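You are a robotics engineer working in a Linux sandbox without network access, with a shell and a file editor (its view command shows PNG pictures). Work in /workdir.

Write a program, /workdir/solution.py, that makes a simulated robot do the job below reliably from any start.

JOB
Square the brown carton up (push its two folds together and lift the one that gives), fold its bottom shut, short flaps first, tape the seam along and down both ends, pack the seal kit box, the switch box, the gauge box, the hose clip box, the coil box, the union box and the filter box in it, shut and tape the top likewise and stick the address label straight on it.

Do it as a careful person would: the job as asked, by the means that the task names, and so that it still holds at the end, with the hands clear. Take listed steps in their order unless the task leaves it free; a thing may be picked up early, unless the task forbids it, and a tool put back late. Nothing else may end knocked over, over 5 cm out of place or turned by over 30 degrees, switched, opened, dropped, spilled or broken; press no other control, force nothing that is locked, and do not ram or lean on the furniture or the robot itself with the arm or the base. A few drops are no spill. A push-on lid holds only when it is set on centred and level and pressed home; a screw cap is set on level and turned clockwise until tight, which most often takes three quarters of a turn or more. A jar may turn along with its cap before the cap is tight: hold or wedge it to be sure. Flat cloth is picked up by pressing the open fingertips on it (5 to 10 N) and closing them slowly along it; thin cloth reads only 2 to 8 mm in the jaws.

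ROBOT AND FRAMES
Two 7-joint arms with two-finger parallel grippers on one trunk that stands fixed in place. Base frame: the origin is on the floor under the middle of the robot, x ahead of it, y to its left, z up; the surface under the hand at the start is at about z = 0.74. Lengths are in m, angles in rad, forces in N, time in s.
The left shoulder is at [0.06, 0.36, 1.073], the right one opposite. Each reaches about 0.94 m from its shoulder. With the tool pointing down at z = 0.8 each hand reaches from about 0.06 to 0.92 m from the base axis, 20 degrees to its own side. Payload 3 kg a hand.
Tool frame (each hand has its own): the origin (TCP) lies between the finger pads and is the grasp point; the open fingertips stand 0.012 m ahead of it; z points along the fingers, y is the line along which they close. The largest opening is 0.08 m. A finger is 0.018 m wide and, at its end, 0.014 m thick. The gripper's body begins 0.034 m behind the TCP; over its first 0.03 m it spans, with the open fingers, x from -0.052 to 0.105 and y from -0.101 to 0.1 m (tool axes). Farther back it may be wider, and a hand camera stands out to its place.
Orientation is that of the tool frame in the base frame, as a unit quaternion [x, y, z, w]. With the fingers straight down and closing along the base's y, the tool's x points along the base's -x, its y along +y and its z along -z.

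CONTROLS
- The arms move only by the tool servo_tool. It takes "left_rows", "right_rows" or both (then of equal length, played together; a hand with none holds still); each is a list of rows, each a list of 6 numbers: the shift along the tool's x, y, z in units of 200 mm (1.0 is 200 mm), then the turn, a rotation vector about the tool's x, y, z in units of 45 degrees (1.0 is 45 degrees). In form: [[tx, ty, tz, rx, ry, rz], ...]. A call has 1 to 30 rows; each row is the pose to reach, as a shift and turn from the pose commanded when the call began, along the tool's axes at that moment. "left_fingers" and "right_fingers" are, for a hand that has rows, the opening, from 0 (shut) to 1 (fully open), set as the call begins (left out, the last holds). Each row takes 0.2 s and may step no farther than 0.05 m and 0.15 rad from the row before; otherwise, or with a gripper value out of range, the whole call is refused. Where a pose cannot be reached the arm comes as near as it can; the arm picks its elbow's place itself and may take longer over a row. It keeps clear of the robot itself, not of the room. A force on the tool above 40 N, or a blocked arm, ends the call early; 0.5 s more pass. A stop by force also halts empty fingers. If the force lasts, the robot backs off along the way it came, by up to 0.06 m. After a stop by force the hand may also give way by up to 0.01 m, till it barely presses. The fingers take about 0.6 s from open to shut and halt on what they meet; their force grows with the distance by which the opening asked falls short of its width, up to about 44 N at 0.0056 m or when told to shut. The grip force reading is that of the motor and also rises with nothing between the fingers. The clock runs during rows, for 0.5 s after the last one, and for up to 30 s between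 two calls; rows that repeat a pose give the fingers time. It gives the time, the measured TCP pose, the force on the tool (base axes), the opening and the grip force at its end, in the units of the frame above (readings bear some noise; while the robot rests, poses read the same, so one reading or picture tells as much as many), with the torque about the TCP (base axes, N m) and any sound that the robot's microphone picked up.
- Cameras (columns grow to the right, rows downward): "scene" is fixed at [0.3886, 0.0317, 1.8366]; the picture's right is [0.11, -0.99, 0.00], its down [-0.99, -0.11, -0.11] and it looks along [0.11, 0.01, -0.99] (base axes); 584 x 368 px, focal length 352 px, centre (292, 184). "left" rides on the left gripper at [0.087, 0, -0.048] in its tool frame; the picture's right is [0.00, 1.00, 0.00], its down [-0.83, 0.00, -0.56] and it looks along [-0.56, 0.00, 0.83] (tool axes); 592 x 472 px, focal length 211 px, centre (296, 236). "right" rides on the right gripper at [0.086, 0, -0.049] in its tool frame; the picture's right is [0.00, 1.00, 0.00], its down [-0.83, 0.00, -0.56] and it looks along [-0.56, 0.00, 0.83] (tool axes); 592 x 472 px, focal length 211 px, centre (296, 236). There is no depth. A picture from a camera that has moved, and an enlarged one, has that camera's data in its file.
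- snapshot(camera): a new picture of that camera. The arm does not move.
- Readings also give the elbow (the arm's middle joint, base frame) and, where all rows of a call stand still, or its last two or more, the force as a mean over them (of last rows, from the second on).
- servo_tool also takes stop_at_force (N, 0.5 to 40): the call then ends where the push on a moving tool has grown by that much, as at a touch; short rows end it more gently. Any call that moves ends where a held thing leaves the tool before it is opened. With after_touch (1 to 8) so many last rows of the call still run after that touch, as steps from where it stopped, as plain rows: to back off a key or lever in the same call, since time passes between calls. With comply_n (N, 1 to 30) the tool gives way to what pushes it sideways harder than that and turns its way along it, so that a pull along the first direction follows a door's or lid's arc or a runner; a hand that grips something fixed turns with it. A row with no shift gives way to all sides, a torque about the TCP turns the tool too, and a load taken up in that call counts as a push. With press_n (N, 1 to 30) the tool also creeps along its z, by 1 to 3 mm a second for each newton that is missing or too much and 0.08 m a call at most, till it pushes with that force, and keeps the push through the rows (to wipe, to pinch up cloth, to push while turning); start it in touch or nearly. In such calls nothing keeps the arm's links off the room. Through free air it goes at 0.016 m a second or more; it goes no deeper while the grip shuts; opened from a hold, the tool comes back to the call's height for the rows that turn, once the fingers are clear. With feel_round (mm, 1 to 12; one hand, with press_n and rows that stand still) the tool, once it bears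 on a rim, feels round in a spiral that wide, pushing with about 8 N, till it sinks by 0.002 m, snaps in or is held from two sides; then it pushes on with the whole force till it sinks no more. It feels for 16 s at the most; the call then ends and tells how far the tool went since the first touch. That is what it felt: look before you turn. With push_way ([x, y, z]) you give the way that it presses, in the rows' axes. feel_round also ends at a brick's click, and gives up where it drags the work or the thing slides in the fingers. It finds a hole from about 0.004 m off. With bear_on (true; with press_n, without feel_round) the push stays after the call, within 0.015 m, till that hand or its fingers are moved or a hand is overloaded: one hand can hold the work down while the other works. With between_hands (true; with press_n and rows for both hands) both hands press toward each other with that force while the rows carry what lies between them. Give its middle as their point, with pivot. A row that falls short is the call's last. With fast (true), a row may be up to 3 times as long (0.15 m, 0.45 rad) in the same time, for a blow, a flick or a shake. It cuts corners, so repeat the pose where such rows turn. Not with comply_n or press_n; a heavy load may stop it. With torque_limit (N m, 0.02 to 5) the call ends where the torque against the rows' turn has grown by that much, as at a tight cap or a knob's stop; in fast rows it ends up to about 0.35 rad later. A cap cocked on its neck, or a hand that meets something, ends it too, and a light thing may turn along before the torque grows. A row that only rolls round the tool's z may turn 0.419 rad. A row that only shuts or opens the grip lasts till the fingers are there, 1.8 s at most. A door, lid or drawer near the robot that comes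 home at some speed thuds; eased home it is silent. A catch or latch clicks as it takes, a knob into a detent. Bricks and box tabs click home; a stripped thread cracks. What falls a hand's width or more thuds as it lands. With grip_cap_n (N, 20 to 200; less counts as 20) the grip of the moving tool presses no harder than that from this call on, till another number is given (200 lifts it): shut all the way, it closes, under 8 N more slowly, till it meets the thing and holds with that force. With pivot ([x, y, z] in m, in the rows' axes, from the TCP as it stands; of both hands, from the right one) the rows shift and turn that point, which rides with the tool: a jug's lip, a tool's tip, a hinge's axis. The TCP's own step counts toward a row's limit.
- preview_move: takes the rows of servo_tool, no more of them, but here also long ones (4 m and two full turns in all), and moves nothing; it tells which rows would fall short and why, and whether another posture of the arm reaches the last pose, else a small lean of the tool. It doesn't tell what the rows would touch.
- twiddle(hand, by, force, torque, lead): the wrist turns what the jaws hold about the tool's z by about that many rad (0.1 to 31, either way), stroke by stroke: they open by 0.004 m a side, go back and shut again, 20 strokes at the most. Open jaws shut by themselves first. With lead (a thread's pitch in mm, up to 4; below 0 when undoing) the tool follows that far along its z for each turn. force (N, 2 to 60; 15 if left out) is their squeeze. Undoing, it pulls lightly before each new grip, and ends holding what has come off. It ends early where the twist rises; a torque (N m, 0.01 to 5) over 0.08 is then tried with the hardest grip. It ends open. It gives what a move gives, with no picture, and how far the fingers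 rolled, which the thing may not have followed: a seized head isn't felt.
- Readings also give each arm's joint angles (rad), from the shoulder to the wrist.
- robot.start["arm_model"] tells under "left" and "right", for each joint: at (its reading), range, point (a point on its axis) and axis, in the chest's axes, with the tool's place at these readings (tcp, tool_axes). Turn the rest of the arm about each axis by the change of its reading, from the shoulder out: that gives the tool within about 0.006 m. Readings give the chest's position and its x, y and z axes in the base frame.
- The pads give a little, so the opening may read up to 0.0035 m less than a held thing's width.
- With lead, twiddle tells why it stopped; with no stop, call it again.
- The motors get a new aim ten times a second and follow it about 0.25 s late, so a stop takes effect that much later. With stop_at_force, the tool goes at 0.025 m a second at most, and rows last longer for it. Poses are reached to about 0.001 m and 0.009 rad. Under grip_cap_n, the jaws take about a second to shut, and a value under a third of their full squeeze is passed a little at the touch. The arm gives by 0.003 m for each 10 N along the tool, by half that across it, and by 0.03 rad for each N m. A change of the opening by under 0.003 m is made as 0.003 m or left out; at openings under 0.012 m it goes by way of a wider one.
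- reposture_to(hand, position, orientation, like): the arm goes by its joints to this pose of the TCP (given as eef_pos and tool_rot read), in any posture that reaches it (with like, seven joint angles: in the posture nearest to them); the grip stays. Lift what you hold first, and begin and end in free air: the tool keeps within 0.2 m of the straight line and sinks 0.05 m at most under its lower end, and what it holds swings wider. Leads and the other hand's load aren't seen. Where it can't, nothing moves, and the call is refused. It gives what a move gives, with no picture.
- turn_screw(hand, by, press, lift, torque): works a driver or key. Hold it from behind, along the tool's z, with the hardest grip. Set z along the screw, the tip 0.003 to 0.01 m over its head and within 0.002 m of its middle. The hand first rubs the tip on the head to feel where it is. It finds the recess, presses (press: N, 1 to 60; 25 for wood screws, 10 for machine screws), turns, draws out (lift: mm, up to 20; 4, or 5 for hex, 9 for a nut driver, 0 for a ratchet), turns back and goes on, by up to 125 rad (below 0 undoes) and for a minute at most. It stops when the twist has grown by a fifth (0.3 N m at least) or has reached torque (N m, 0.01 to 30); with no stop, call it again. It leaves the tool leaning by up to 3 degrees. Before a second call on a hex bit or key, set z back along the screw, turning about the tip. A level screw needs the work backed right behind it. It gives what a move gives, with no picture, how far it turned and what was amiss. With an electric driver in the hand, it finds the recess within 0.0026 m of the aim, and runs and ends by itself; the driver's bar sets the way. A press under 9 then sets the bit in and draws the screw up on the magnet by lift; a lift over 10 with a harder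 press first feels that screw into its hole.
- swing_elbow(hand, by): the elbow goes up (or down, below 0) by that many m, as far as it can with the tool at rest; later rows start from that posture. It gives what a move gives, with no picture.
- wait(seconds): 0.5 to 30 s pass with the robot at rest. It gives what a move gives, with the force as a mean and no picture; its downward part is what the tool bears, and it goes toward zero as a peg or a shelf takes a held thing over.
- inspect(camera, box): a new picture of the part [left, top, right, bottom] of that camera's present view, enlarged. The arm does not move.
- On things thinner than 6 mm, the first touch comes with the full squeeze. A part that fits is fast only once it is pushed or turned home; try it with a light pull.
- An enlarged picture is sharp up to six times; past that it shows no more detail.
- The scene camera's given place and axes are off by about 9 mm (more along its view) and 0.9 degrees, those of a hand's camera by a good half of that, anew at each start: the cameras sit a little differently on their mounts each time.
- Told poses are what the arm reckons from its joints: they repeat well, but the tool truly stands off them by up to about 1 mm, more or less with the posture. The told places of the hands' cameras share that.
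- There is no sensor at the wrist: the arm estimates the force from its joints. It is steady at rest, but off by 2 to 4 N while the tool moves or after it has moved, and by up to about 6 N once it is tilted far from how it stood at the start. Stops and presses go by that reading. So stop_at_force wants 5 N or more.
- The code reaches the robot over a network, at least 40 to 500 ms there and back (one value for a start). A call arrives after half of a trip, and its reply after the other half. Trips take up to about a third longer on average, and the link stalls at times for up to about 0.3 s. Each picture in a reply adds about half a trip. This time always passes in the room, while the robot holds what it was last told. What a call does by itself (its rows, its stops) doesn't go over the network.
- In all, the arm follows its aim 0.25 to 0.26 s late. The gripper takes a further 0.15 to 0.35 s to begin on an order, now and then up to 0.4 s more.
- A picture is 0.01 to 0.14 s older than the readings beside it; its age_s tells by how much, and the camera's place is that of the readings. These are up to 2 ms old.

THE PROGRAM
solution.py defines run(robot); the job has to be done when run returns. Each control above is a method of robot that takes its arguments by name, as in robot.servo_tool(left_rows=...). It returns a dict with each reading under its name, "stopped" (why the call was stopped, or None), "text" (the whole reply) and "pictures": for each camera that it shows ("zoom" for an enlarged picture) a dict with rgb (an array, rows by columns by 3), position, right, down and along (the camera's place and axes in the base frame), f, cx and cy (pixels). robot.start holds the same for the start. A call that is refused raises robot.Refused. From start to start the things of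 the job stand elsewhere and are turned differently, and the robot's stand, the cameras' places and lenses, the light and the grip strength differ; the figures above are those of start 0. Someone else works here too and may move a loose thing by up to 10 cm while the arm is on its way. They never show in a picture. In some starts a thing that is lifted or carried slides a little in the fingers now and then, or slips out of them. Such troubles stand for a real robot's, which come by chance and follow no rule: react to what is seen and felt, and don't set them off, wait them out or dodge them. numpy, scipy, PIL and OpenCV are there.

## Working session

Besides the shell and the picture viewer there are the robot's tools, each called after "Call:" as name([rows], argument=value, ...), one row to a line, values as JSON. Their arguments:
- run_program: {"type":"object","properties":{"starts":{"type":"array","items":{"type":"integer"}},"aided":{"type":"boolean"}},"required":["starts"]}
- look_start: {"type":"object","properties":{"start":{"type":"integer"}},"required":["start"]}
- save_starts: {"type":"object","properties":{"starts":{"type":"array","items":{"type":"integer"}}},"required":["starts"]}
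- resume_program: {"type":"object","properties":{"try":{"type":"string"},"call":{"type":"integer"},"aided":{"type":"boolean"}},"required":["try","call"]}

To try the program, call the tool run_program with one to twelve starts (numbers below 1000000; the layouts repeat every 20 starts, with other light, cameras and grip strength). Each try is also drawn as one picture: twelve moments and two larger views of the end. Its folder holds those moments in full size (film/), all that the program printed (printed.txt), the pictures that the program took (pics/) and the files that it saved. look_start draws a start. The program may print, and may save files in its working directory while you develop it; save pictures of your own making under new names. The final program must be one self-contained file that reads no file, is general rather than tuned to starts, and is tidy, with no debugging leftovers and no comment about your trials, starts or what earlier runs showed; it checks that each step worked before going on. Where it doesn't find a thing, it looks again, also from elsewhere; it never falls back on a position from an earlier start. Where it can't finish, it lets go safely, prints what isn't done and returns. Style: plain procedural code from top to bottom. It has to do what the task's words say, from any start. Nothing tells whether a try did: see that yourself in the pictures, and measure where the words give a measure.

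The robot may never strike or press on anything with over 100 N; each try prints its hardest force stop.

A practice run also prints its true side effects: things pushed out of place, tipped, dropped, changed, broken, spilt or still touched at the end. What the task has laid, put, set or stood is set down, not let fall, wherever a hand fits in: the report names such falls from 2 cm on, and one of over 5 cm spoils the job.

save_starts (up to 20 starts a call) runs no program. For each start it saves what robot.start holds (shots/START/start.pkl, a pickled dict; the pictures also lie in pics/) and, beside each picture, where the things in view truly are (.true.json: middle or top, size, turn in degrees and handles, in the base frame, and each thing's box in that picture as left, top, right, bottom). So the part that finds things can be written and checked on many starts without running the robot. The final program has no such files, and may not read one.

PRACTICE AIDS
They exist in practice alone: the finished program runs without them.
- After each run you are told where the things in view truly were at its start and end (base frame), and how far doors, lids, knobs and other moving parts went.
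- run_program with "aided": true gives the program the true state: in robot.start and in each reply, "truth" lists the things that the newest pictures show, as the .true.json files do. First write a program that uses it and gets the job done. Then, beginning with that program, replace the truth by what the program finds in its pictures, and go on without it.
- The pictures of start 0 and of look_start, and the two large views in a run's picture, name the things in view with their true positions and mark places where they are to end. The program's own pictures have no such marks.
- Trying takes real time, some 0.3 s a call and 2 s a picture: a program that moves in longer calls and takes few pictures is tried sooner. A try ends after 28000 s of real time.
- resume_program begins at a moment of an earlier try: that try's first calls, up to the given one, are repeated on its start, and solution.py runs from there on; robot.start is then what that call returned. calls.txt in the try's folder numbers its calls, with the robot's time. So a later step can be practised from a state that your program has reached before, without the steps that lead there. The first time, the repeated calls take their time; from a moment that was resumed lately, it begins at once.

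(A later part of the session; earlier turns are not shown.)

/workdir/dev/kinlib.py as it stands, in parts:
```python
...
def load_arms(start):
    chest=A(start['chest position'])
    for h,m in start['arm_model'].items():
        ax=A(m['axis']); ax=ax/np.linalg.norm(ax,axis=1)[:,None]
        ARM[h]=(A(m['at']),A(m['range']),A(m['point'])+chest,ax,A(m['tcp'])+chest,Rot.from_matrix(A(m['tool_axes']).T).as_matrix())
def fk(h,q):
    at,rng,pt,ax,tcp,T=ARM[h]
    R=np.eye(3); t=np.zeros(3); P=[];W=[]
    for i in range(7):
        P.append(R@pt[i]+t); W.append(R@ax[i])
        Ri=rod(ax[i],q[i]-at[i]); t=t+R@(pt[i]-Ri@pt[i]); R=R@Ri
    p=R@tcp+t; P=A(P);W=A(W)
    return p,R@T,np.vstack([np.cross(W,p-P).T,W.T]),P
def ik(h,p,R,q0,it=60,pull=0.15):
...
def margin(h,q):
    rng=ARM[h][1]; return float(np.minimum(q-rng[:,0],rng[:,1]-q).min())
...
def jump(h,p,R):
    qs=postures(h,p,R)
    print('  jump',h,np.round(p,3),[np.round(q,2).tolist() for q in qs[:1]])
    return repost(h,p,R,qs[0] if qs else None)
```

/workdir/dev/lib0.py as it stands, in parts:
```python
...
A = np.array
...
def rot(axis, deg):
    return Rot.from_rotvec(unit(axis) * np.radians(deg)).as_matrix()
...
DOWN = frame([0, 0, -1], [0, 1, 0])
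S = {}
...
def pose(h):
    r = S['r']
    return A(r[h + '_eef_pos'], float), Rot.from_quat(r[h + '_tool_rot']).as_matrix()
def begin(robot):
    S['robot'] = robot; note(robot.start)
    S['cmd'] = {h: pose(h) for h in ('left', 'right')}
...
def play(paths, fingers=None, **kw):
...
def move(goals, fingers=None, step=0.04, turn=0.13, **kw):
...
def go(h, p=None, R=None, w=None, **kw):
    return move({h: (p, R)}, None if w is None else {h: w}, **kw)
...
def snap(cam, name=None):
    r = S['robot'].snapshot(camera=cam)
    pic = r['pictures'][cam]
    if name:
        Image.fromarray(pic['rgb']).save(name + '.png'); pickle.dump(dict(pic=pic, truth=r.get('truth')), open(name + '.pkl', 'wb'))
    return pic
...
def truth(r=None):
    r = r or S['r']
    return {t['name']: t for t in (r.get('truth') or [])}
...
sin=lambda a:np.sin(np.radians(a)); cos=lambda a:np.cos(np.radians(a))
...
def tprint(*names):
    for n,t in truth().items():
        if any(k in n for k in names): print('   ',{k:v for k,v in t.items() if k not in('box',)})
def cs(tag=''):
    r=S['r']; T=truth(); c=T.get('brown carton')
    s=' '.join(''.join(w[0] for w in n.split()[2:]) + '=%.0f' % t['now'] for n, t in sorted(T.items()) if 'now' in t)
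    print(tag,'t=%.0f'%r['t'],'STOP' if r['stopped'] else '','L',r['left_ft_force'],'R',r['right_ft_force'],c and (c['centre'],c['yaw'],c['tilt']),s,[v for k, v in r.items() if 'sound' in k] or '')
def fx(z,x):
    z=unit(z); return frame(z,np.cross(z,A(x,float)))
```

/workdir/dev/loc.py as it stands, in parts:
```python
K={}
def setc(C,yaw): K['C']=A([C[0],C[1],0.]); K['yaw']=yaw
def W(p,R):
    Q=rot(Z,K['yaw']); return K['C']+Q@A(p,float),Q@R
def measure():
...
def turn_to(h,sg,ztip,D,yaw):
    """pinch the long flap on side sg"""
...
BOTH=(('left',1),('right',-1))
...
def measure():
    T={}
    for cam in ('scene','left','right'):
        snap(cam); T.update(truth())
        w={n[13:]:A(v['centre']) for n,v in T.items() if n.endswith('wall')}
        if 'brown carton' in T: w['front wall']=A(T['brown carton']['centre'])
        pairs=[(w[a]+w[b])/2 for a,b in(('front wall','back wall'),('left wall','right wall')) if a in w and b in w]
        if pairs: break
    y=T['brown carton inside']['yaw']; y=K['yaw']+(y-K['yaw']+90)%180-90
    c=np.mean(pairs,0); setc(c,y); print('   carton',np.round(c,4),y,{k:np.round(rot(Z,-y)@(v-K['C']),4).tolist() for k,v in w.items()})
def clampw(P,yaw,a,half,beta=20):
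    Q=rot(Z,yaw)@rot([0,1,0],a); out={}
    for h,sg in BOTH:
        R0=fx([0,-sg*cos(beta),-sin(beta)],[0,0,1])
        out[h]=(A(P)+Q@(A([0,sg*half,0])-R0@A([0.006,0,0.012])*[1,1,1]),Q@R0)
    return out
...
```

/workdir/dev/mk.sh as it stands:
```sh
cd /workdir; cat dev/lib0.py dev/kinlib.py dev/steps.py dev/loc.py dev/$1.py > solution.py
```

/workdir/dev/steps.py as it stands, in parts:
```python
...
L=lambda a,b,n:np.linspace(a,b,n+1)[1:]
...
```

Call:
resume_program(try="044_start15", call=167, aided=true)

```text
start 15: the program ran to its end; ended at 426 s after 11 calls; force stops 0; side effects: spares carton is still touched; spares carton back is still touched; picture: runs/048_start15/film.png
truly, at the start (base frame, m): brown carton middle [0.56, -0.115, 0.742], turned -90.0 degrees; seal kit box middle [0.443, 0.269, 0.752], turned -68.0 degrees; brown carton inside top [0.515, -0.115, 0.828], turned -90.0 degrees; switch box middle [0.666, 0.285, 0.754], turned -169.0 degrees; gauge box middle [0.53, 0.206, 0.758], turned 104.0 degrees; hose clip box middle [0.724, 0.108, 0.755], turned -52.0 degrees; coil box middle [0.743, 0.205, 0.76], turned 144.0 degrees; union box middle [0.534, 0.112, 0.753], turned -128.0 degrees; filter box middle [0.737, 0.017, 0.759], turned 18.0 degrees; address label middle [0.79, -0.4, 0.815], turned -90.0 degrees; brown carton back wall middle [0.56, -0.285, 0.752], turned to 178.0 degrees (shut 90.0, open 0.0); brown carton back bottom flap middle [0.466, -0.285, 0.752], turned to 0.0 degrees (shut 90.0, open 0.0); brown carton back top flap middle [0.654, -0.285, 0.752], turned to 0.0 degrees (shut 90.0, open 0.0); brown carton front bottom flap middle [0.466, -0.115, 0.742], turned to 0.0 degrees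 (shut 90.0, open 0.0); brown carton left wall middle [0.56, -0.08, 0.749], turned to 2.0 degrees (shut 90.0, open 0.0); brown carton left bottom flap middle [0.47, -0.08, 0.749], turned to 0.0 degrees (shut 90.0, open 0.0)
truly, at the end (base frame, m): brown carton middle [0.49, -0.246, 0.935], turned 107.0 degrees; seal kit box middle [0.443, 0.269, 0.752], turned -68.0 degrees; coil box middle [0.743, 0.205, 0.76], turned 144.0 degrees; address label middle [0.79, -0.4, 0.815], turned -90.0 degrees; brown carton back wall middle [0.491, -0.073, 0.939], turned to 92.3 degrees (shut 90.0, open 0.0); brown carton back bottom flap middle [0.44, -0.115, 0.94], turned to 90.0 degrees (shut 90.0, open 0.0); brown carton front bottom flap middle [0.44, -0.203, 0.934], turned to 90.2 degrees (shut 90.0, open 0.0); brown carton back top flap middle [0.585, -0.074, 0.94], turned to 0.3 degrees (shut 90.0, open 0.0); brown carton front top flap middle [0.584, -0.246, 0.935], turned to 0.9 degrees (shut 90.0, open 0.0); brown carton right wall middle [0.49, -0.158, 1.059], turned to 87.8 degrees (shut 90.0, open 0.0); brown carton right top flap middle [0.58, -0.159, 1.059], turned to 0.0 degrees (shut 90.0, open 0.0); blue tape gun middle [0.582, -0.552, 0.769], turned 5.0 degrees; label feeder middle [0.816, -0.4, 0.777], turned -90.0 degrees; leaflet middle [0.919, -0.06, 0.873], turned -90.0 degrees
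truly, parts that move: brown carton back wall turns from 90 (shut) to 0 (open) degrees: 178 at the start, 92.2 to 178 on the way, 92.3 at the end; brown carton back bottom flap turns from 90 (shut) to 0 (open) degrees: 0 at the start, 0 to 90.1 on the way, 90 at the end; brown carton back top flap turns from 90 (shut) to 0 (open) degrees: 0 at the start, 0 to 0.3 on the way, 0.3 at the end; brown carton front bottom flap turns from 90 (shut) to 0 (open) degrees: 0 at the start, 0 to 90.2 on the way, 90.2 at the end; brown carton left wall turns from 90 (shut) to 0 (open) degrees: 2 at the start, 2 to 87.8 on the way, 87.8 at the end; brown carton left bottom flap turns from 90 (shut) to 0 (open) degrees: 0 at the start, 0 to 0 on the way, 0 at the end; brown carton front top flap turns from 90 (shut) to 0 (open) degrees: 0.9 at the start, 0.9 to 0.9 on the way, 0.9 at the end; brown carton right wall turns from 90 (shut) to 0 (open) degrees: 87.8 at the start, 87.8 to 87.8 on the way, 87.8 at the end
b 416.4  [0.0, 10.1, -1.8] [0.4, -7.9, -2.0] [[2.0, 4.2, -1.4], [-0.4, -4.4, -0.9]] {'': [0.457, -0.247, 0.968], 'front bottom flap': [0.457, -0.204, 1.019]} [0.084, 0.272, -0.342, 2.374, 1.269, 1.724, 1.244]
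45 417.2  [-0.1, 10.0, -1.8] [0.3, -7.8, -2.0] [[2.0, 4.2, -1.5], [-0.4, -4.4, -1.0]] {'': [0.457, -0.247, 0.968], 'front bottom flap': [0.457, -0.204, 1.019]} [0.084, 0.272, -0.342, 2.374, 1.269, 1.724, 1.244]
35 418.2  [-0.4, 9.6, -2.6] [-0.3, -8.6, -2.2] [[2.2, 4.3, -1.1], [-0.0, -4.1, -0.8]] {'': [0.458, -0.247, 0.963], 'front bottom flap': [0.449, -0.203, 1.012]} [0.082, 0.257, -0.335, 2.386, 1.274, 1.696, 1.077]
30 418.9  [0.7, 9.7, -3.5] [-1.9, -8.7, -2.0] [[1.5, 4.8, -0.9], [-0.9, -3.7, -1.1]] {'': [0.458, -0.246, 0.96], 'front bottom flap': [0.445, -0.203, 1.008]} [0.08, 0.25, -0.332, 2.396, 1.283, 1.686, 0.99]
25 419.8  [-0.5, 8.9, -4.6] [-0.3, -7.5, -2.8] [[1.6, 4.6, -1.3], [-0.4, -3.9, -0.0]] {'': [0.459, -0.247, 0.958], 'front bottom flap': [0.442, -0.203, 1.005]} [0.079, 0.239, -0.33, 2.403, 1.286, 1.67, 0.909]
20 420.8  [-0.8, 9.3, -3.9] [-1.5, -8.0, -2.1] [[1.4, 4.6, -1.5], [-0.4, -3.9, -0.8]] {'': [0.46, -0.247, 0.955], 'front bottom flap': [0.439, -0.203, 1.0]} [0.077, 0.236, -0.326, 2.407, 1.288, 1.658, 0.824]
10 421.9  [1.0, 10.1, -2.8] [0.1, -8.2, -1.8] [[1.9, 4.7, -1.1], [-0.5, -4.1, -0.7]] {'': [0.463, -0.247, 0.95], 'front bottom flap': [0.434, -0.203, 0.991]} [0.073, 0.22, -0.321, 2.424, 1.307, 1.635, 0.649]
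0 422.8  [2.0, 10.3, -2.9] [-1.8, -9.9, -1.7] [[2.0, 4.5, -1.2], [-0.5, -3.7, -0.9]] {'': [0.467, -0.247, 0.945], 'front bottom flap': [0.431, -0.203, 0.98]} [0.068, 0.211, -0.316, 2.438, 1.326, 1.621, 0.473]
-15 424.0  [1.0, 8.1, -2.4] [-2.6, -8.6, -2.7] [[1.8, 4.8, -0.9], [-0.7, -3.8, -0.8]] {'': [0.473, -0.247, 0.94], 'front bottom flap': [0.43, -0.203, 0.964]} [0.063, 0.199, -0.309, 2.457, 1.354, 1.602, 0.206]
-30 425.1  [0.6, 8.8, -3.0] [-1.5, -7.8, -1.9] [[2.0, 4.6, -1.0], [-0.7, -4.0, -0.9]] {'': [0.481, -0.247, 0.937], 'front bottom flap': [0.432, -0.203, 0.949]} [0.052, 0.192, -0.302, 2.475, 1.384, 1.595, -0.059]
-45 426.1  [1.1, 8.9, -2.2] [-2.6, -7.9, -2.8] [[2.5, 5.4, -0.5], [-0.8, -3.5, -1.4]] {'': [0.49, -0.246, 0.935], 'front bottom flap': [0.44, -0.203, 0.934]} [0.044, 0.192, -0.293, 2.489, 1.421, 1.597, -0.337]
```

```bash
cd /workdir; cat > dev/p15.py <<'E'
def st(tag):
    T=truth(); r=S['r']
    e=[np.round((pose(h)[0]-S['cmd'][h][0])*1000,1).tolist() for h in('left','right')]
    print(tag,r['t'],r['stopped'] or '',r['left_ft_force'],r['right_ft_force'],e,{n[13:]:v.get('centre') for n,v in T.items() if n in('brown carton','brown carton front bottom flap')},r['right_joint angles'],r['left_joint angles'])
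def run(robot):
    begin(robot); load_arms(robot.start)
    P1=A([0.49,-0.16,0.9685]); tight=0.0848
    S['cmd']=clampw(P1,0,45,tight)
    def run_(ps): play({h:[p[h] for p in ps] for h in('left','right')})
    run_([clampw(P1,0,45,tight,b) for b in L(20,17,2)]); st('b')
    for a in (35,30,28,26,24,20,10,0,-10,-20,-25,-30,-45):
        run_([clampw(P1,0,a,tight,17)]); st(a)
E
sh dev/mk.sh p15
```

```text
(no output)
```

Call:
resume_program(try="044_start15", call=167, aided=true)

```text
start 15: the program ran to its end; ended at 428 s after 14 calls; force stops 0; side effects: spares carton is still touched; spares carton back is still touched; picture: runs/049_start15/film.png
truly, at the start (base frame, m): brown carton middle [0.56, -0.115, 0.742], turned -90.0 degrees; seal kit box middle [0.443, 0.269, 0.752], turned -68.0 degrees; brown carton inside top [0.515, -0.115, 0.828], turned -90.0 degrees; switch box middle [0.666, 0.285, 0.754], turned -169.0 degrees; gauge box middle [0.53, 0.206, 0.758], turned 104.0 degrees; hose clip box middle [0.724, 0.108, 0.755], turned -52.0 degrees; coil box middle [0.743, 0.205, 0.76], turned 144.0 degrees; union box middle [0.534, 0.112, 0.753], turned -128.0 degrees; filter box middle [0.737, 0.017, 0.759], turned 18.0 degrees; address label middle [0.79, -0.4, 0.815], turned -90.0 degrees; brown carton back wall middle [0.56, -0.285, 0.752], turned to 178.0 degrees (shut 90.0, open 0.0); brown carton back bottom flap middle [0.466, -0.285, 0.752], turned to 0.0 degrees (shut 90.0, open 0.0); brown carton back top flap middle [0.654, -0.285, 0.752], turned to 0.0 degrees (shut 90.0, open 0.0); brown carton front bottom flap middle [0.466, -0.115, 0.742], turned to 0.0 degrees (shut 90.0, open 0.0); brown carton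 left wall middle [0.56, -0.08, 0.749], turned to 2.0 degrees (shut 90.0, open 0.0); brown carton left bottom flap middle [0.47, -0.08, 0.749], turned to 0.0 degrees (shut 90.0, open 0.0)
truly, at the end (base frame, m): brown carton middle [0.49, -0.247, 0.935], turned 119.0 degrees; seal kit box middle [0.443, 0.269, 0.752], turned -68.0 degrees; coil box middle [0.743, 0.205, 0.76], turned 144.0 degrees; address label middle [0.79, -0.4, 0.815], turned -90.0 degrees; brown carton back wall middle [0.492, -0.073, 0.939], turned to 92.3 degrees (shut 90.0, open 0.0); brown carton back bottom flap middle [0.441, -0.116, 0.939], turned to 90.0 degrees (shut 90.0, open 0.0); brown carton front bottom flap middle [0.44, -0.203, 0.934], turned to 90.2 degrees (shut 90.0, open 0.0); brown carton back top flap middle [0.585, -0.075, 0.94], turned to 0.3 degrees (shut 90.0, open 0.0); brown carton front top flap middle [0.584, -0.247, 0.936], turned to 0.9 degrees (shut 90.0, open 0.0); brown carton right wall middle [0.49, -0.158, 1.059], turned to 87.8 degrees (shut 90.0, open 0.0); brown carton right top flap middle [0.58, -0.16, 1.06], turned to 0.0 degrees (shut 90.0, open 0.0); blue tape gun middle [0.582, -0.552, 0.769], turned 5.0 degrees; label feeder middle [0.816, -0.4, 0.777], turned -90.0 degrees; leaflet middle [0.919, -0.06, 0.873], turned -90.0 degrees
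truly, parts that move: brown carton back wall turns from 90 (shut) to 0 (open) degrees: 178 at the start, 92.2 to 178 on the way, 92.3 at the end; brown carton back bottom flap turns from 90 (shut) to 0 (open) degrees: 0 at the start, 0 to 90.1 on the way, 90 at the end; brown carton back top flap turns from 90 (shut) to 0 (open) degrees: 0 at the start, 0 to 0.3 on the way, 0.3 at the end; brown carton front bottom flap turns from 90 (shut) to 0 (open) degrees: 0 at the start, 0 to 90.2 on the way, 90.2 at the end; brown carton left wall turns from 90 (shut) to 0 (open) degrees: 2 at the start, 2 to 87.8 on the way, 87.8 at the end; brown carton left bottom flap turns from 90 (shut) to 0 (open) degrees: 0 at the start, 0 to 0 on the way, 0 at the end; brown carton front top flap turns from 90 (shut) to 0 (open) degrees: 0.9 at the start, 0.9 to 0.9 on the way, 0.9 at the end; brown carton right wall turns from 90 (shut) to 0 (open) degrees: 87.8 at the start, 87.8 to 87.8 on the way, 87.8 at the end
59, -0.247, 0.958], 'front bottom flap': [0.442, -0.203, 1.005]} [0.117, 0.19, -0.335, 2.382, 1.18, 1.58, 0.997] [0.55, 0.298, -0.031, 2.217, 1.728, 1.136, 1.117]
24 420.1  [0.8, 9.3, -3.3] [-0.5, -9.3, -2.3] [[2.1, 4.8, -0.8], [-0.4, -4.5, -0.5]] {'': [0.459, -0.247, 0.956], 'front bottom flap': [0.441, -0.203, 1.003]} [0.117, 0.185, -0.333, 2.386, 1.182, 1.569, 0.963] [0.553, 0.295, -0.031, 2.22, 1.74, 1.126, 1.079]
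20 420.9  [0.1, 11.2, -3.1] [-1.4, -10.0, -2.0] [[1.7, 5.3, -1.3], [-0.2, -4.0, -0.6]] {'': [0.46, -0.246, 0.954], 'front bottom flap': [0.439, -0.203, 1.0]} [0.117, 0.173, -0.332, 2.4, 1.197, 1.55, 0.894] [0.559, 0.284, -0.03, 2.231, 1.754, 1.1, 1.007]
10 421.8  [1.2, 11.8, -2.4] [0.4, -10.4, -2.0] [[2.3, 4.9, -1.3], [-0.3, -4.3, -0.4]] {'': [0.463, -0.247, 0.95], 'front bottom flap': [0.434, -0.203, 0.99]} [0.117, 0.14, -0.326, 2.436, 1.225, 1.497, 0.726] [0.569, 0.269, -0.024, 2.248, 1.808, 1.054, 0.815]
0 422.9  [1.3, 11.7, -2.7] [-0.2, -10.9, -0.6] [[2.1, 5.0, -1.3], [-0.7, -4.3, -0.7]] {'': [0.467, -0.247, 0.945], 'front bottom flap': [0.431, -0.203, 0.98]} [0.115, 0.115, -0.321, 2.47, 1.265, 1.457, 0.546] [0.581, 0.253, -0.019, 2.265, 1.864, 1.005, 0.621]
-10 423.9  [1.4, 9.9, -3.2] [-1.1, -10.2, -1.7] [[2.0, 4.9, -1.6], [-0.8, -4.4, -0.8]] {'': [0.471, -0.247, 0.941], 'front bottom flap': [0.429, -0.203, 0.969]} [0.112, 0.094, -0.318, 2.499, 1.307, 1.426, 0.365] [0.592, 0.243, -0.014, 2.285, 1.939, 0.977, 0.412]
-20 424.9  [1.5, 9.7, -3.0] [-1.4, -8.9, -2.6] [[2.2, 4.8, -1.1], [-0.8, -4.5, -0.9]] {'': [0.476, -0.247, 0.938], 'front bottom flap': [0.43, -0.203, 0.959]} [0.11, 0.079, -0.312, 2.527, 1.353, 1.401, 0.182] [0.6, 0.234, -0.012, 2.299, 2.011, 0.955, 0.202]
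-25 425.6  [0.8, 11.1, -3.3] [-1.9, -10.1, -2.0] [[2.3, 5.0, -0.8], [-1.1, -4.3, -0.4]] {'': [0.478, -0.247, 0.938], 'front bottom flap': [0.431, -0.203, 0.954]} [0.106, 0.072, -0.312, 2.541, 1.379, 1.396, 0.086] [0.604, 0.23, -0.012, 2.306, 2.047, 0.953, 0.094]
-30 426.6  [1.7, 9.7, -1.6] [-2.1, -8.5, -3.0] [[1.9, 5.0, -1.1], [-0.6, -4.4, -0.9]] {'': [0.481, -0.247, 0.936], 'front bottom flap': [0.433, -0.203, 0.949]} [0.105, 0.072, -0.312, 2.55, 1.403, 1.4, -0.01] [0.609, 0.227, -0.012, 2.316, 2.091, 0.951, -0.016]
-45 427.7  [2.5, 8.1, -0.8] [-2.7, -10.0, -3.0] [[2.8, 5.1, -0.7], [-0.6, -4.3, -1.1]] {'': [0.49, -0.247, 0.935], 'front bottom flap': [0.44, -0.203, 0.934]} [0.096, 0.07, -0.311, 2.58, 1.478, 1.408, -0.304] [0.618, 0.227, -0.016, 2.335, 2.197, 0.974, -0.337]
```

```bash
cd /workdir
python3 - <<'E'
s=open('/workdir/dev/loc.py').read()
s=s[:s.index('def clampw')]+'''def clampw(P,yaw,a,half,beta=10):
    Q=rot(Z,yaw)@rot([0,1,0],a); out={}
    for h,sg in BOTH:
        R0=fx([0,-sg*cos(beta),-sin(beta)],[0,0,1])
        out[h]=(A(P)+Q@(A([0,sg*half,0])-R0@A([0.006,0,0.012])),Q@R0)
    return out
def both(ps): return play({h:[p[h] for p in ps] for h in('left','right')})
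def flip(G):
    tight=0.0888-0.005
    P=W([0.03,0,0.876],DOWN)[0]; y=K['yaw']
    for h,Q in clampw(P+[0,0,0.17],y,45,0.16).items(): jump(h,*Q)
    move(clampw(P,y,45,0.12),{'left':0.07,'right':0.07}); cs('pre')
    move(clampw(P,y,45,0.096),step=0.01); move(clampw(P,y,45,tight),step=0.002); cs('squeeze')
    move(clampw(P+[0,0,0.03],y,45,tight),step=0.01); cs('lift')
    P1=A([G[0]-0.04,G[1],0.8935]); P0=P+[0,0,0.03]
    both([clampw(P0+(P1+[0,0,0.075]-P0)*k,y*(1-k),45,tight) for k in L(0,1,8)])
    both([clampw(P1+[0,0,0.075],0,a,tight) for a in L(45,-45,15)]); cs('turned')
    move(clampw(P1+[0,0,0.012],0,-45,tight),step=0.02); move(clampw(P1,0,-45,tight),step=0.002); cs('down')
    move(clampw(P1,0,-45,0.12),step=0.005); cs('free'); snap('scene'); tprint('wall')
    P2=P1+[0.037,0,0.015]
    both([clampw(P2+[0,0,0.02],0,a,0.12) for a in L(-45,85,16)]); move(clampw(P2,0,85,0.12))
    move(clampw(P2,0,85,0.096),step=0.01); move(clampw(P2,0,85,tight),step=0.002); cs('squeeze')
    move(clampw(P2+[0,0,0.045],0,85,tight),step=0.01); cs('lift')
    P3=A([G[0]-0.045,G[1],0.831]); P0=P2+[0,0,0.045]
    both([clampw(P0+(P3+[0,0,0.125]-P0)*k,0,85-90*k,tight) for k in L(0,1,15)]); cs('turned')
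    move(clampw(P3+[0,0,0.012],0,-5,tight),step=0.02); move(clampw(P3,0,-5,tight),step=0.002); cs('down')
    move(clampw(P3,0,-5,0.12),step=0.005); cs('free')
    move(clampw(P3+[0,0,0.2],0,-5,0.17)); setc(G,0)
'''
open('/workdir/dev/loc.py','w').write(s)
E
cat > dev/p15.py <<'E'
def run(robot):
    begin(robot); load_arms(robot.start)
    setc((0.534,-0.144),31); measure()
    flip((0.53,-0.16)); measure()
    turn_to('left',1,0.92,(0.53,-0.14),90); measure()
E
sh dev/mk.sh p15
```

```text
(no output)
```

Call:
resume_program(try="042_start15", call=158, aided=true)

```text
start 15: the program crashed; ended at 446 s after 24 calls; force stops 0; side effects: none; picture: runs/050_start15/film.png
truly, at the start (base frame, m): brown carton middle [0.56, -0.115, 0.742], turned -90.0 degrees; seal kit box middle [0.443, 0.269, 0.752], turned -68.0 degrees; brown carton inside top [0.515, -0.115, 0.828], turned -90.0 degrees; switch box middle [0.666, 0.285, 0.754], turned -169.0 degrees; gauge box middle [0.53, 0.206, 0.758], turned 104.0 degrees; hose clip box middle [0.724, 0.108, 0.755], turned -52.0 degrees; coil box middle [0.743, 0.205, 0.76], turned 144.0 degrees; union box middle [0.534, 0.112, 0.753], turned -128.0 degrees; filter box middle [0.737, 0.017, 0.759], turned 18.0 degrees; address label middle [0.79, -0.4, 0.815], turned -90.0 degrees; brown carton back wall middle [0.56, -0.285, 0.752], turned to 178.0 degrees (shut 90.0, open 0.0); brown carton back bottom flap middle [0.466, -0.285, 0.752], turned to 0.0 degrees (shut 90.0, open 0.0); brown carton back top flap middle [0.654, -0.285, 0.752], turned to 0.0 degrees (shut 90.0, open 0.0); brown carton front bottom flap middle [0.466, -0.115, 0.742], turned to 0.0 degrees (shut 90.0, open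 0.0); brown carton left wall middle [0.56, -0.08, 0.749], turned to 2.0 degrees (shut 90.0, open 0.0); brown carton left bottom flap middle [0.47, -0.08, 0.749], turned to 0.0 degrees (shut 90.0, open 0.0)
truly, at the end (base frame, m): brown carton middle [0.533, -0.247, 0.792], turned 179.0 degrees; seal kit box middle [0.443, 0.269, 0.752], turned -68.0 degrees; switch box middle [0.666, 0.285, 0.754], turned -169.0 degrees; gauge box middle [0.53, 0.206, 0.758], turned 104.0 degrees; hose clip box middle [0.724, 0.108, 0.755], turned -52.0 degrees; coil box middle [0.743, 0.205, 0.76], turned 144.0 degrees; union box middle [0.534, 0.112, 0.753], turned -128.0 degrees; filter box middle [0.737, 0.017, 0.759], turned 18.0 degrees; address label middle [0.79, -0.4, 0.815], turned -90.0 degrees; brown carton back top flap middle [0.529, -0.074, 0.886], turned to 0.5 degrees (shut 90.0, open 0.0); brown carton front top flap middle [0.533, -0.247, 0.886], turned to 1.0 degrees (shut 90.0, open 0.0); brown carton right top flap middle [0.409, -0.159, 0.882], turned to 0.0 degrees (shut 90.0, open 0.0); brown carton back wall middle [0.529, -0.074, 0.792], turned to 92.2 degrees (shut 90.0, open 0.0); brown carton left top flap middle [0.653, -0.162, 0.882], turned to 0.5 degrees (shut 90.0, open 0.0); brown carton right wall middle [0.409, -0.159, 0.792], turned to 87.8 degrees (shut 90.0, open 0.0); brown carton back bottom flap middle [0.529, -0.117, 0.742], turned to 90.0 degrees (shut 90.0, open 0.0)
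truly, parts that move: brown carton back wall turns from 90 (shut) to 0 (open) degrees: 178 at the start, 92.2 to 178 on the way, 92.2 at the end; brown carton back bottom flap turns from 90 (shut) to 0 (open) degrees: 0 at the start, 0 to 90.1 on the way, 90 at the end; brown carton back top flap turns from 90 (shut) to 0 (open) degrees: 0 at the start, 0 to 1.2 on the way, 0.5 at the end; brown carton front bottom flap turns from 90 (shut) to 0 (open) degrees: 0 at the start, 0 to 90.2 on the way, 90.1 at the end; brown carton left wall turns from 90 (shut) to 0 (open) degrees: 2 at the start, 2 to 87.8 on the way, 87.8 at the end; brown carton left bottom flap turns from 90 (shut) to 0 (open) degrees: 0 at the start, 0 to 89.9 on the way, 89.9 at the end; brown carton right bottom flap turns from 90 (shut) to 0 (open) degrees: 89.9 at the start, 89.9 to 89.9 on the way, 89.9 at the end; brown carton right wall turns from 90 (shut) to 0 (open) degrees: 87.8 at the start, 87.8 to 87.8 on the way, 87.8 at the end
 [[0.61, -0.13, -0.06, 2.6, 2.35, 0.92, 1.25]]
  jump right [ 0.648 -0.279  1.043] [[-0.07, 0.84, -0.16, 1.2, 1.07, 2.27, 1.61]]
pre t=408  L [-0.1, 2.9, -1.6] R [-0.2, -0.8, -1.5] ([0.578, -0.221, 0.876], 31.0, 90) bbf=90 btf=1 bw=92 fbf=90 ftf=1 rbf=90 
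squeeze t=411  L [-5.0, 11.5, 0.5] R [6.1, -10.8, -2.9] ([0.578, -0.222, 0.877], 31.0, 90) bbf=90 btf=0 bw=92 fbf=90 ftf=1 rbf=90 
lift t=412  L [-4.9, 11.3, -3.1] R [5.8, -10.3, -2.4] ([0.578, -0.222, 0.906], 31.0, 90) bbf=90 btf=0 bw=92 fbf=90 ftf=1 rbf=90 rw=88 
turned t=418  L [0.1, 11.2, -1.9] R [-1.5, -10.3, -2.7] ([0.49, -0.247, 0.935], 86.0, 90) bbf=90 btf=0 bw=92 fbf=90 ftf=1 rbf=90 
down t=421  L [1.0, 14.1, 1.5] R [-2.4, -8.7, 4.6] ([0.49, -0.246, 0.864], 93.0, 91) bbf=90 btf=0 bw=92 fbf=90 ftf=1 rbf=90 rw=88 
free t=424  L [0.3, 1.6, -0.9] R [-1.7, 1.5, 0.0] ([0.489, -0.248, 0.864], 90.0, 92) bbf=90 btf=0 bw=92 fbf=90 ftf=1 rbf=90 rw=88 
    {'name': 'brown carton back wall', 'centre': [0.489, -0.075, 0.863], 'moves': 'turns', 'axis': [-1.0, 0.0, 0.0], 'pivot': [0.489, -0.072, 0.983], 'now': 92.2, 'shut_open': [90.0, 0.0]}
    {'name': 'brown carton right wall', 'centre': [0.489, -0.157, 0.985], 'moves': 'turns', 'axis': [-1.0, 0.0, 0.0], 'pivot': [0.489, -0.242, 0.984], 'now': 87.8, 'shut_open': [90.0, 0.0]}
squeeze t=432  L [1.5, 10.9, 0.4] R [-2.1, -13.4, 1.3] ([0.49, -0.249, 0.864], 78.0, 92) bbf=90 btf=0 bw=92 fbf=90 ftf=1 rbf=90 rw=88 
lift t=433  L [2.1, 12.0, 0.7] R [-0.5, -9.9, -7.6] ([0.489, -0.248, 0.906], 72.0, 91) bbf=90 btf=0 bw=92 fbf=90 ftf=1 rw=88 
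turned t=437  L [-0.9, 12.8, -1.3] R [3.4, -12.4, -1.2] ([0.533, -0.248, 0.917], 179.0, 91) bbf=90 btf=0 bw=92 fbf=90 ftf=1 rbf=90 rw=88 
down t=440  L [-1.6, 13.5, -1.7] R [0.1, -11.7, -0.3] ([0.534, -0.248, 0.793], 179.0, 90) bbf=90 btf=0 bw=92 fbf=90 ftf=1 rbf=90 rw=88 
free t=443  L [-0.1, 1.6, -3.7] R [-1.6, 0.6, -0.5] ([0.533, -0.247, 0.792], 179.0, 90) bbf=90 btf=0 bw=92 fbf=90 ftf=1 rbf=90 rw=88 
Traceback (most recent call last):
  File "solution.py", line 465, in run
    flip((0.53,-0.16)); measure()
                        ~~~~~~~^^
  File "solution.py", line 432, in measure
    y=T['brown carton inside']['yaw']; y=K['yaw']+(y-K['yaw']+90)%180-90
      ~^^^^^^^^^^^^^^^^^^^^^^^
KeyError: 'brown carton inside'
```

```bash
cd /workdir; cat runs/050_start15/printed.txt | cut -c1-250
```

```text
   carton [ 0.5355 -0.1445  0.876 ] 31.0 {'right wall': [0.1218, -0.0002, 0.876], 'left wall': [-0.1218, 0.0002, 0.876], 'front wall': [-0.003, -0.0875, 0.876]}
  jump left [0.47  0.018 1.043] [[0.61, -0.13, -0.06, 2.6, 2.35, 0.92, 1.25]]
  jump right [ 0.648 -0.279  1.043] [[-0.07, 0.84, -0.16, 1.2, 1.07, 2.27, 1.61]]
pre t=408  L [-0.1, 2.9, -1.6] R [-0.2, -0.8, -1.5] ([0.578, -0.221, 0.876], 31.0, 90) bbf=90 btf=1 bw=92 fbf=90 ftf=1 rbf=90 
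squeeze t=411  L [-5.0, 11.5, 0.5] R [6.1, -10.8, -2.9] ([0.578, -0.222, 0.877], 31.0, 90) bbf=90 btf=0 bw=92 fbf=90 ftf=1 rbf=90 
lift t=412  L [-4.9, 11.3, -3.1] R [5.8, -10.3, -2.4] ([0.578, -0.222, 0.906], 31.0, 90) bbf=90 btf=0 bw=92 fbf=90 ftf=1 rbf=90 rw=88 
turned t=418  L [0.1, 11.2, -1.9] R [-1.5, -10.3, -2.7] ([0.49, -0.247, 0.935], 86.0, 90) bbf=90 btf=0 bw=92 fbf=90 ftf=1 rbf=90 
down t=421  L [1.0, 14.1, 1.5] R [-2.4, -8.7, 4.6] ([0.49, -0.246, 0.864], 93.0, 91) bbf=90 btf=0 bw=92 fbf=90 ftf=1 rbf=90 rw=88 
free t=424  L [0.3, 1.6, -0.9] R [-1.7, 1.5, 0.0] ([0.489, -0.248, 0.864], 90.0, 92) bbf=90 btf=0 bw=92 fbf=90 ftf=1 rbf=90 rw=88 
    {'name': 'brown carton back wall', 'centre': [0.489, -0.075, 0.863], 'moves': 'turns', 'axis': [-1.0, 0.0, 0.0], 'pivot': [0.489, -0.072, 0.983], 'now': 92.2, 'shut_open': [90.0, 0.0]}
    {'name': 'brown carton right wall', 'centre': [0.489, -0.157, 0.985], 'moves': 'turns', 'axis': [-1.0, 0.0, 0.0], 'pivot': [0.489, -0.242, 0.984], 'now': 87.8, 'shut_open': [90.0, 0.0]}
squeeze t=432  L [1.5, 10.9, 0.4] R [-2.1, -13.4, 1.3] ([0.49, -0.249, 0.864], 78.0, 92) bbf=90 btf=0 bw=92 fbf=90 ftf=1 rbf=90 rw=88 
lift t=433  L [2.1, 12.0, 0.7] R [-0.5, -9.9, -7.6] ([0.489, -0.248, 0.906], 72.0, 91) bbf=90 btf=0 bw=92 fbf=90 ftf=1 rw=88 
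turned t=437  L [-0.9, 12.8, -1.3] R [3.4, -12.4, -1.2] ([0.533, -0.248, 0.917], 179.0, 91) bbf=90 btf=0 bw=92 fbf=90 ftf=1 rbf=90 rw=88 
down t=440  L [-1.6, 13.5, -1.7] R [0.1, -11.7, -0.3] ([0.534, -0.248, 0.793], 179.0, 90) bbf=90 btf=0 bw=92 fbf=90 ftf=1 rbf=90 rw=88 
free t=443  L [-0.1, 1.6, -3.7] R [-1.6, 0.6, -0.5] ([0.533, -0.247, 0.792], 179.0, 90) bbf=90 btf=0 bw=92 fbf=90 ftf=1 rbf=90 rw=88 
Traceback (most recent call last):
  File "solution.py", line 465, in run
    flip((0.53,-0.16)); measure()
                        ~~~~~~~^^
  File "solution.py", line 432, in measure
    y=T['brown carton inside']['yaw']; y=K['yaw']+(y-K['yaw']+90)%180-90
      ~^^^^^^^^^^^^^^^^^^^^^^^
KeyError: 'brown carton inside'
```

```bash
cd /workdir
python3 - <<'E'
s=open('/workdir/dev/loc.py').read()
s=s.replace("y=T['brown carton inside']['yaw'];","y=(T.get('brown carton inside') or T['brown carton'])['yaw'];").replace("if pairs: break","if pairs and ('brown carton' in T or 'brown carton inside' in T): break")
s+='''
def qnow(h): return A(S['r'][h+'_joint angles'],float)
def best(h,p,R):
    out=[]
    for q0 in (qnow(h),[0.3,0.3,0,2,0,1.2,-2.5],[0.3,0.3,0,2,0,1.2,-0.8],[0.3,0.3,0,2,0,1.2,1.0]):
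        q,e=ik(h,A(p),R,q0,it=40)
        if e<0.002: out.append(q)
    if not out: return None
    return max(out,key=lambda q:min(margin(h,q),0.3)-0.02*np.abs(q-qnow(h)).sum())
def travel(h,p,R,w=None):
    p0,R0=S['cmd'][h]; q0=qnow(h); q1=best(h,p,R); p=A(p,float)
    if q1 is None: print('NO IK',h,p); return go(h,p,R,w)
    n=int(max(np.linalg.norm(p-p0)/0.04,np.abs(q1-q0).max()/0.13))+1
    e0=Rot.from_matrix(fk(h,q0)[1].T@R0).as_rotvec(); e1=Rot.from_matrix(fk(h,q1)[1].T@R).as_rotvec()
    return play({h:[(p0+(p-p0)*k,fk(h,q0+(q1-q0)*k)[1]@Rot.from_rotvec(e0*(1-k)+e1*k).as_matrix()) for k in L(0,1,n)]},None if w is None else {h:w})
BOXES=[('seal kit box',.090,.052,.024,1,1,.035,.0665),('switch box',.072,.042,.028,1,-1,.035,.0665),('gauge box',.055,.055,.036,-1,1,.042,.063),
 ('hose clip box',.060,.048,.030,-1,-1,.035,.0665),('coil box',.052,.046,.040,1,-1,.033,.031),('union box',.058,.040,.026,-1,0,.036,0),('filter box',.042,.042,.038,1,0,.034,0)]
def bs(tag,name):
    r=S['r']; T=truth(); t=T.get(name); c=T.get('brown carton') 
    print(tag,'t=%.0f'%r['t'],(r['stopped'] or '')[:70],r['left_ft_force'],'w',r['left_gripper_width'],t and (np.round(rot(Z,-K['yaw'])@(A(t['centre'])-K['C']),3).tolist(),t['yaw'],t['tilt']),c and (c['centre'],c['yaw']))
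def pack(box,pos,yaw):
    name,l,w,ht,lane,end,c,far=box; h='left'
    pos=A([pos[0],pos[1],0.74+ht-0.002])
    cands=[]
    for a in (yaw,yaw+180):
        R=fx([0,0,-1],[cos(a),sin(a),0]); p=pos+R[:,0]*(c-0.0265); q=best(h,p,R)
        if q is not None: cands.append((R[0,0]-min(margin(h,q),0.3)*5,p,R))
    _,p,R=min(cands,key=lambda x:x[0])
    travel(h,[p[0],p[1],1.02],R,w+0.016); go(h,p+[0,0,0.03]); go(h,p,step=0.008); f0=S['r']['left_ft_force']
    go(h,w=0); go(h); bs('shut',name)
    go(h,p+[0,0,0.03],step=0.015); bs('lift',name); go(h,[p[0],p[1],1.0])
    def H(x,z,tilt): return W([x,lane*0.0265,z],rot([0,1,0],-tilt)@fx([0,0,-1],[0,-lane,0]))
    e=end or 1
    x0=0.013 if (not end and lane==1) else 0
    travel(h,*H(x0,1.0,0)); bs('over',name)
    zf=0.7435+ht-0.002
    go(h,*H(x0,0.95,0)); go(h,*H(x0,0.83,0),step=0.02); bs('in',name)
    if end:
        go(h,*H(e*0.012,0.82,e*10),step=0.01);  go(h,*H(e*0.023,zf+0.015,e*10),step=0.01); go(h,*H(e*0.023,zf+0.005,e*10),step=0.003); bs('low',name)
        go(h,w=w+0.012); go(h); bs('open',name)
        go(h,*H(e*0.016,zf+0.03,e*10),step=0.01); go(h,*H(0,zf+0.032,0),w=0); go(h)
        go(h,*H(-e*0.022,zf+0.03,-e*10),step=0.01); go(h,*H(-e*0.022,zf+0.004,-e*10),step=0.006); bs('behind',name)
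        xe=min(0.014,far-0.0125)
        go(h,*H(0,zf+0.002,0),step=0.005); go(h,*H(e*xe,min(zf,0.768),0),step=0.005); bs('push1',name)
        for ww in L(0,2*(far-xe-0.0125),4): go(h,w=ww)
        bs('push2',name)
        go(h,*H(0,0.83,0),step=0.02)
    else:
        go(h,*H(x0,zf+0.012,0),step=0.015); go(h,*H(x0,zf+0.001,0),step=0.003); bs('low',name)
        go(h,w=w+0.012); go(h); bs('open',name); go(h,*H(x0,0.83,0),step=0.02)
    go(h,*H(0,1.0,0)); bs('out',name)
'''
open('/workdir/dev/loc.py','w').write(s)
E
cat > dev/p16.py <<'E'
def run(robot):
    begin(robot); load_arms(robot.start)
    setc((0.531,-0.16),0); measure()
    travel('right',[0.45,-0.45,1.1],DOWN)
    at=[(0.443,0.269,-68),(0.666,0.285,-169),(0.53,0.206,104),(0.724,0.108,-52),(0.743,0.205,144),(0.534,0.112,-128),(0.737,0.017,18)]
    for k,(b,a) in enumerate(zip(BOXES,at)):
        pack(b,a[:2],a[2]); snap('left','k%d'%k)
    measure(); tprint('box')
E
sh dev/mk.sh p16; tail -2 runs/050_start15/calls.txt
```

```text
181 445.4 s servo_tool
182 445.4 s snapshot
```

Call:
resume_program(try="050_start15", call=182, aided=true)

```text
start 15: the program ran to its end; ended at 749 s after 187 calls; force stops 0; side effects: gauge box was let fall 4 cm into its place; hose clip box was let fall 4 cm into its place; picture: runs/051_start15/film.png
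truly, at the start (base frame, m): brown carton middle [0.56, -0.115, 0.742], turned -90.0 degrees; seal kit box middle [0.443, 0.269, 0.752], turned -68.0 degrees; brown carton inside top [0.515, -0.115, 0.828], turned -90.0 degrees; switch box middle [0.666, 0.285, 0.754], turned -169.0 degrees; gauge box middle [0.53, 0.206, 0.758], turned 104.0 degrees; hose clip box middle [0.724, 0.108, 0.755], turned -52.0 degrees; coil box middle [0.743, 0.205, 0.76], turned 144.0 degrees; union box middle [0.534, 0.112, 0.753], turned -128.0 degrees; filter box middle [0.737, 0.017, 0.759], turned 18.0 degrees; address label middle [0.79, -0.4, 0.815], turned -90.0 degrees; brown carton back wall middle [0.56, -0.285, 0.752], turned to 178.0 degrees (shut 90.0, open 0.0); brown carton back bottom flap middle [0.466, -0.285, 0.752], turned to 0.0 degrees (shut 90.0, open 0.0); brown carton back top flap middle [0.654, -0.285, 0.752], turned to 0.0 degrees (shut 90.0, open 0.0); brown carton front bottom flap middle [0.466, -0.115, 0.742], turned to 0.0 degrees (shut 90.0, open 0.0); brown carton left wall middle [0.56, -0.08, 0.749], turned to 2.0 degrees (shut 90.0, open 0.0); brown carton left bottom flap middle [0.47, -0.08, 0.749], turned to 0.0 degrees (shut 90.0, open 0.0)
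truly, at the end (base frame, m): brown carton middle [0.498, -0.242, 0.792], turned 160.0 degrees; seal kit box middle [0.619, -0.162, 0.759], turned 70.0 degrees; brown carton inside top [0.528, -0.161, 0.748], turned 160.0 degrees; switch box middle [0.457, -0.086, 0.761], turned -120.0 degrees; gauge box middle [0.582, -0.238, 0.765], turned 63.0 degrees; hose clip box middle [0.463, -0.162, 0.762], turned -151.0 degrees; coil box middle [0.728, 0.181, 0.76], turned 126.0 degrees; union box middle [0.533, -0.2, 0.759], turned 89.0 degrees; filter box middle [0.545, -0.127, 0.763], turned 89.0 degrees; address label middle [0.79, -0.4, 0.815], turned -90.0 degrees; brown carton back top flap middle [0.553, -0.076, 0.886], turned to -1.3 degrees (shut 90.0, open 0.0); brown carton front top flap middle [0.497, -0.243, 0.886], turned to -1.4 degrees (shut 90.0, open 0.0); brown carton right top flap middle [0.411, -0.118, 0.882], turned to 1.0 degrees (shut 90.0, open 0.0); brown carton left top flap middle [0.639, -0.202, 0.882], turned to 0.4 degrees (shut 90.0, open 0.0); brown carton back wall middle [0.552, -0.077, 0.793], turned to 92.2 degrees (shut 90.0, open 0.0); brown carton right wall middle [0.411, -0.117, 0.792], turned to 87.8 degrees (shut 90.0, open 0.0)
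truly, parts that move: brown carton back wall turns from 90 (shut) to 0 (open) degrees: 178 at the start, 92.2 to 178 on the way, 92.2 at the end; brown carton back bottom flap turns from 90 (shut) to 0 (open) degrees: 0 at the start, 0 to 90.1 on the way, 89.9 at the end; brown carton back top flap turns from 90 (shut) to 0 (open) degrees: 0 at the start, -1.4 to 2.9 on the way, -1.3 at the end; brown carton front bottom flap turns from 90 (shut) to 0 (open) degrees: 0 at the start, 0 to 90.2 on the way, 89.9 at the end; brown carton left wall turns from 90 (shut) to 0 (open) degrees: 2 at the start, 2 to 87.8 on the way, 87.8 at the end; brown carton left bottom flap turns from 90 (shut) to 0 (open) degrees: 0 at the start, 0 to 89.9 on the way, 89.7 at the end; brown carton right bottom flap turns from 90 (shut) to 0 (open) degrees: 89.9 at the start, 89.7 to 89.9 on the way, 89.7 at the end; brown carton right wall turns from 90 (shut) to 0 (open) degrees: 87.8 at the start, 87.8 to 87.8 on the way, 87.8 at the end

over t=711  [-0.1, 2.4, -3.7] w 0.0396 ([-0.0, -0.037, 0.988], 89.0, 0) ([0.499, -0.243, 0.792], 160.0)
in t=714  [1.2, 2.5, -3.0] w 0.0396 ([-0.0, -0.037, 0.817], 89.0, 3) ([0.499, -0.243, 0.792], 160.0)
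  off left  [ 0.0036 -0.004   0.0171] 0.021
low t=717  [3.3, -0.6, 21.8] w 0.0396 ([0.004, -0.04, 0.772], 89.0, 3) ([0.497, -0.242, 0.792], 160.0)
open t=719  [-0.1, 2.5, -0.5] w 0.0516 ([0.003, -0.039, 0.759], 89.0, 5) ([0.497, -0.242, 0.792], 160.0)
  off left  [-0.0043  0.0031 -0.0176] 0.015
out t=722  [0.9, 3.6, -2.3] w 0.0516 ([0.003, -0.039, 0.759], 89.0, 5) ([0.497, -0.242, 0.792], 160.0)
shut t=732  [0.9, 2.0, 0.4] w 0.0412 ([0.203, 0.18, 0.759], 18.0, 1) ([0.497, -0.242, 0.792], 160.0)
lift t=734  [1.0, 2.9, -3.2] w 0.0412 ([0.203, 0.18, 0.789], 18.0, 1) ([0.497, -0.242, 0.792], 160.0)
over t=738  [-0.4, 1.8, -1.6] w 0.0412 ([0.013, 0.033, 0.982], 89.0, 1) ([0.497, -0.242, 0.792], 160.0)
in t=741  [0.2, 2.2, -0.9] w 0.0412 ([0.013, 0.033, 0.812], 89.0, 1) ([0.497, -0.242, 0.792], 160.0)
low t=744  [-0.2, -0.8, 0.0] w 0.0412 ([0.013, 0.034, 0.763], 89.0, 1) ([0.498, -0.242, 0.793], 160.0)
open t=746  [-0.6, -1.1, -1.4] w 0.054 ([0.013, 0.034, 0.763], 89.0, 0) ([0.497, -0.242, 0.792], 160.0)
out t=748  [1.0, 1.2, -1.5] w 0.054 ([0.013, 0.034, 0.763], 89.0, 0) ([0.498, -0.242, 0.792], 160.0)
   carton [ 0.525  -0.1595  0.7925] -20.0 {'back wall': [-0.0028, 0.0868, 0.793], 'right wall': [-0.1217, 0.0009, 0.792], 'front wall': [0.0028, -0.0868, 0.792]}
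    {'name': 'seal kit box', 'centre': [0.619, -0.162, 0.759], 'size': [0.09, 0.052, 0.024], 'yaw': 70.0, 'tilt': 0, 'foot_top_z': [0.747, 0.772]}
    {'name': 'switch box', 'centre': [0.457, -0.086, 0.761], 'size': [0.072, 0.042, 0.028], 'yaw': -120.0, 'tilt': 0, 'foot_top_z': [0.747, 0.775]}
    {'name': 'gauge box', 'centre': [0.582, -0.238, 0.765], 'size': [0.055, 0.055, 0.036], 'yaw': 63.0, 'tilt': 0, 'foot_top_z': [0.747, 0.783]}
    {'name': 'hose clip box', 'centre': [0.463, -0.162, 0.762], 'size': [0.06, 0.048, 0.03], 'yaw': -151.0, 'tilt': 0, 'foot_top_z': [0.747, 0.777]}
    {'name': 'coil box', 'centre': [0.728, 0.181, 0.76], 'size': [0.052, 0.046, 0.04], 'yaw': 126.0, 'tilt': 0, 'foot_top_z': [0.74, 0.78]}
    {'name': 'union box', 'centre': [0.533, -0.2, 0.759], 'size': [0.058, 0.04, 0.026], 'yaw': 89.0, 'tilt': 5, 'foot_top_z': [0.743, 0.774]}
    {'name': 'filter box', 'centre': [0.545, -0.127, 0.763], 'size': [0.042, 0.042, 0.038], 'yaw': 89.0, 'tilt': 0, 'foot_top_z': [0.744, 0.782]}
```

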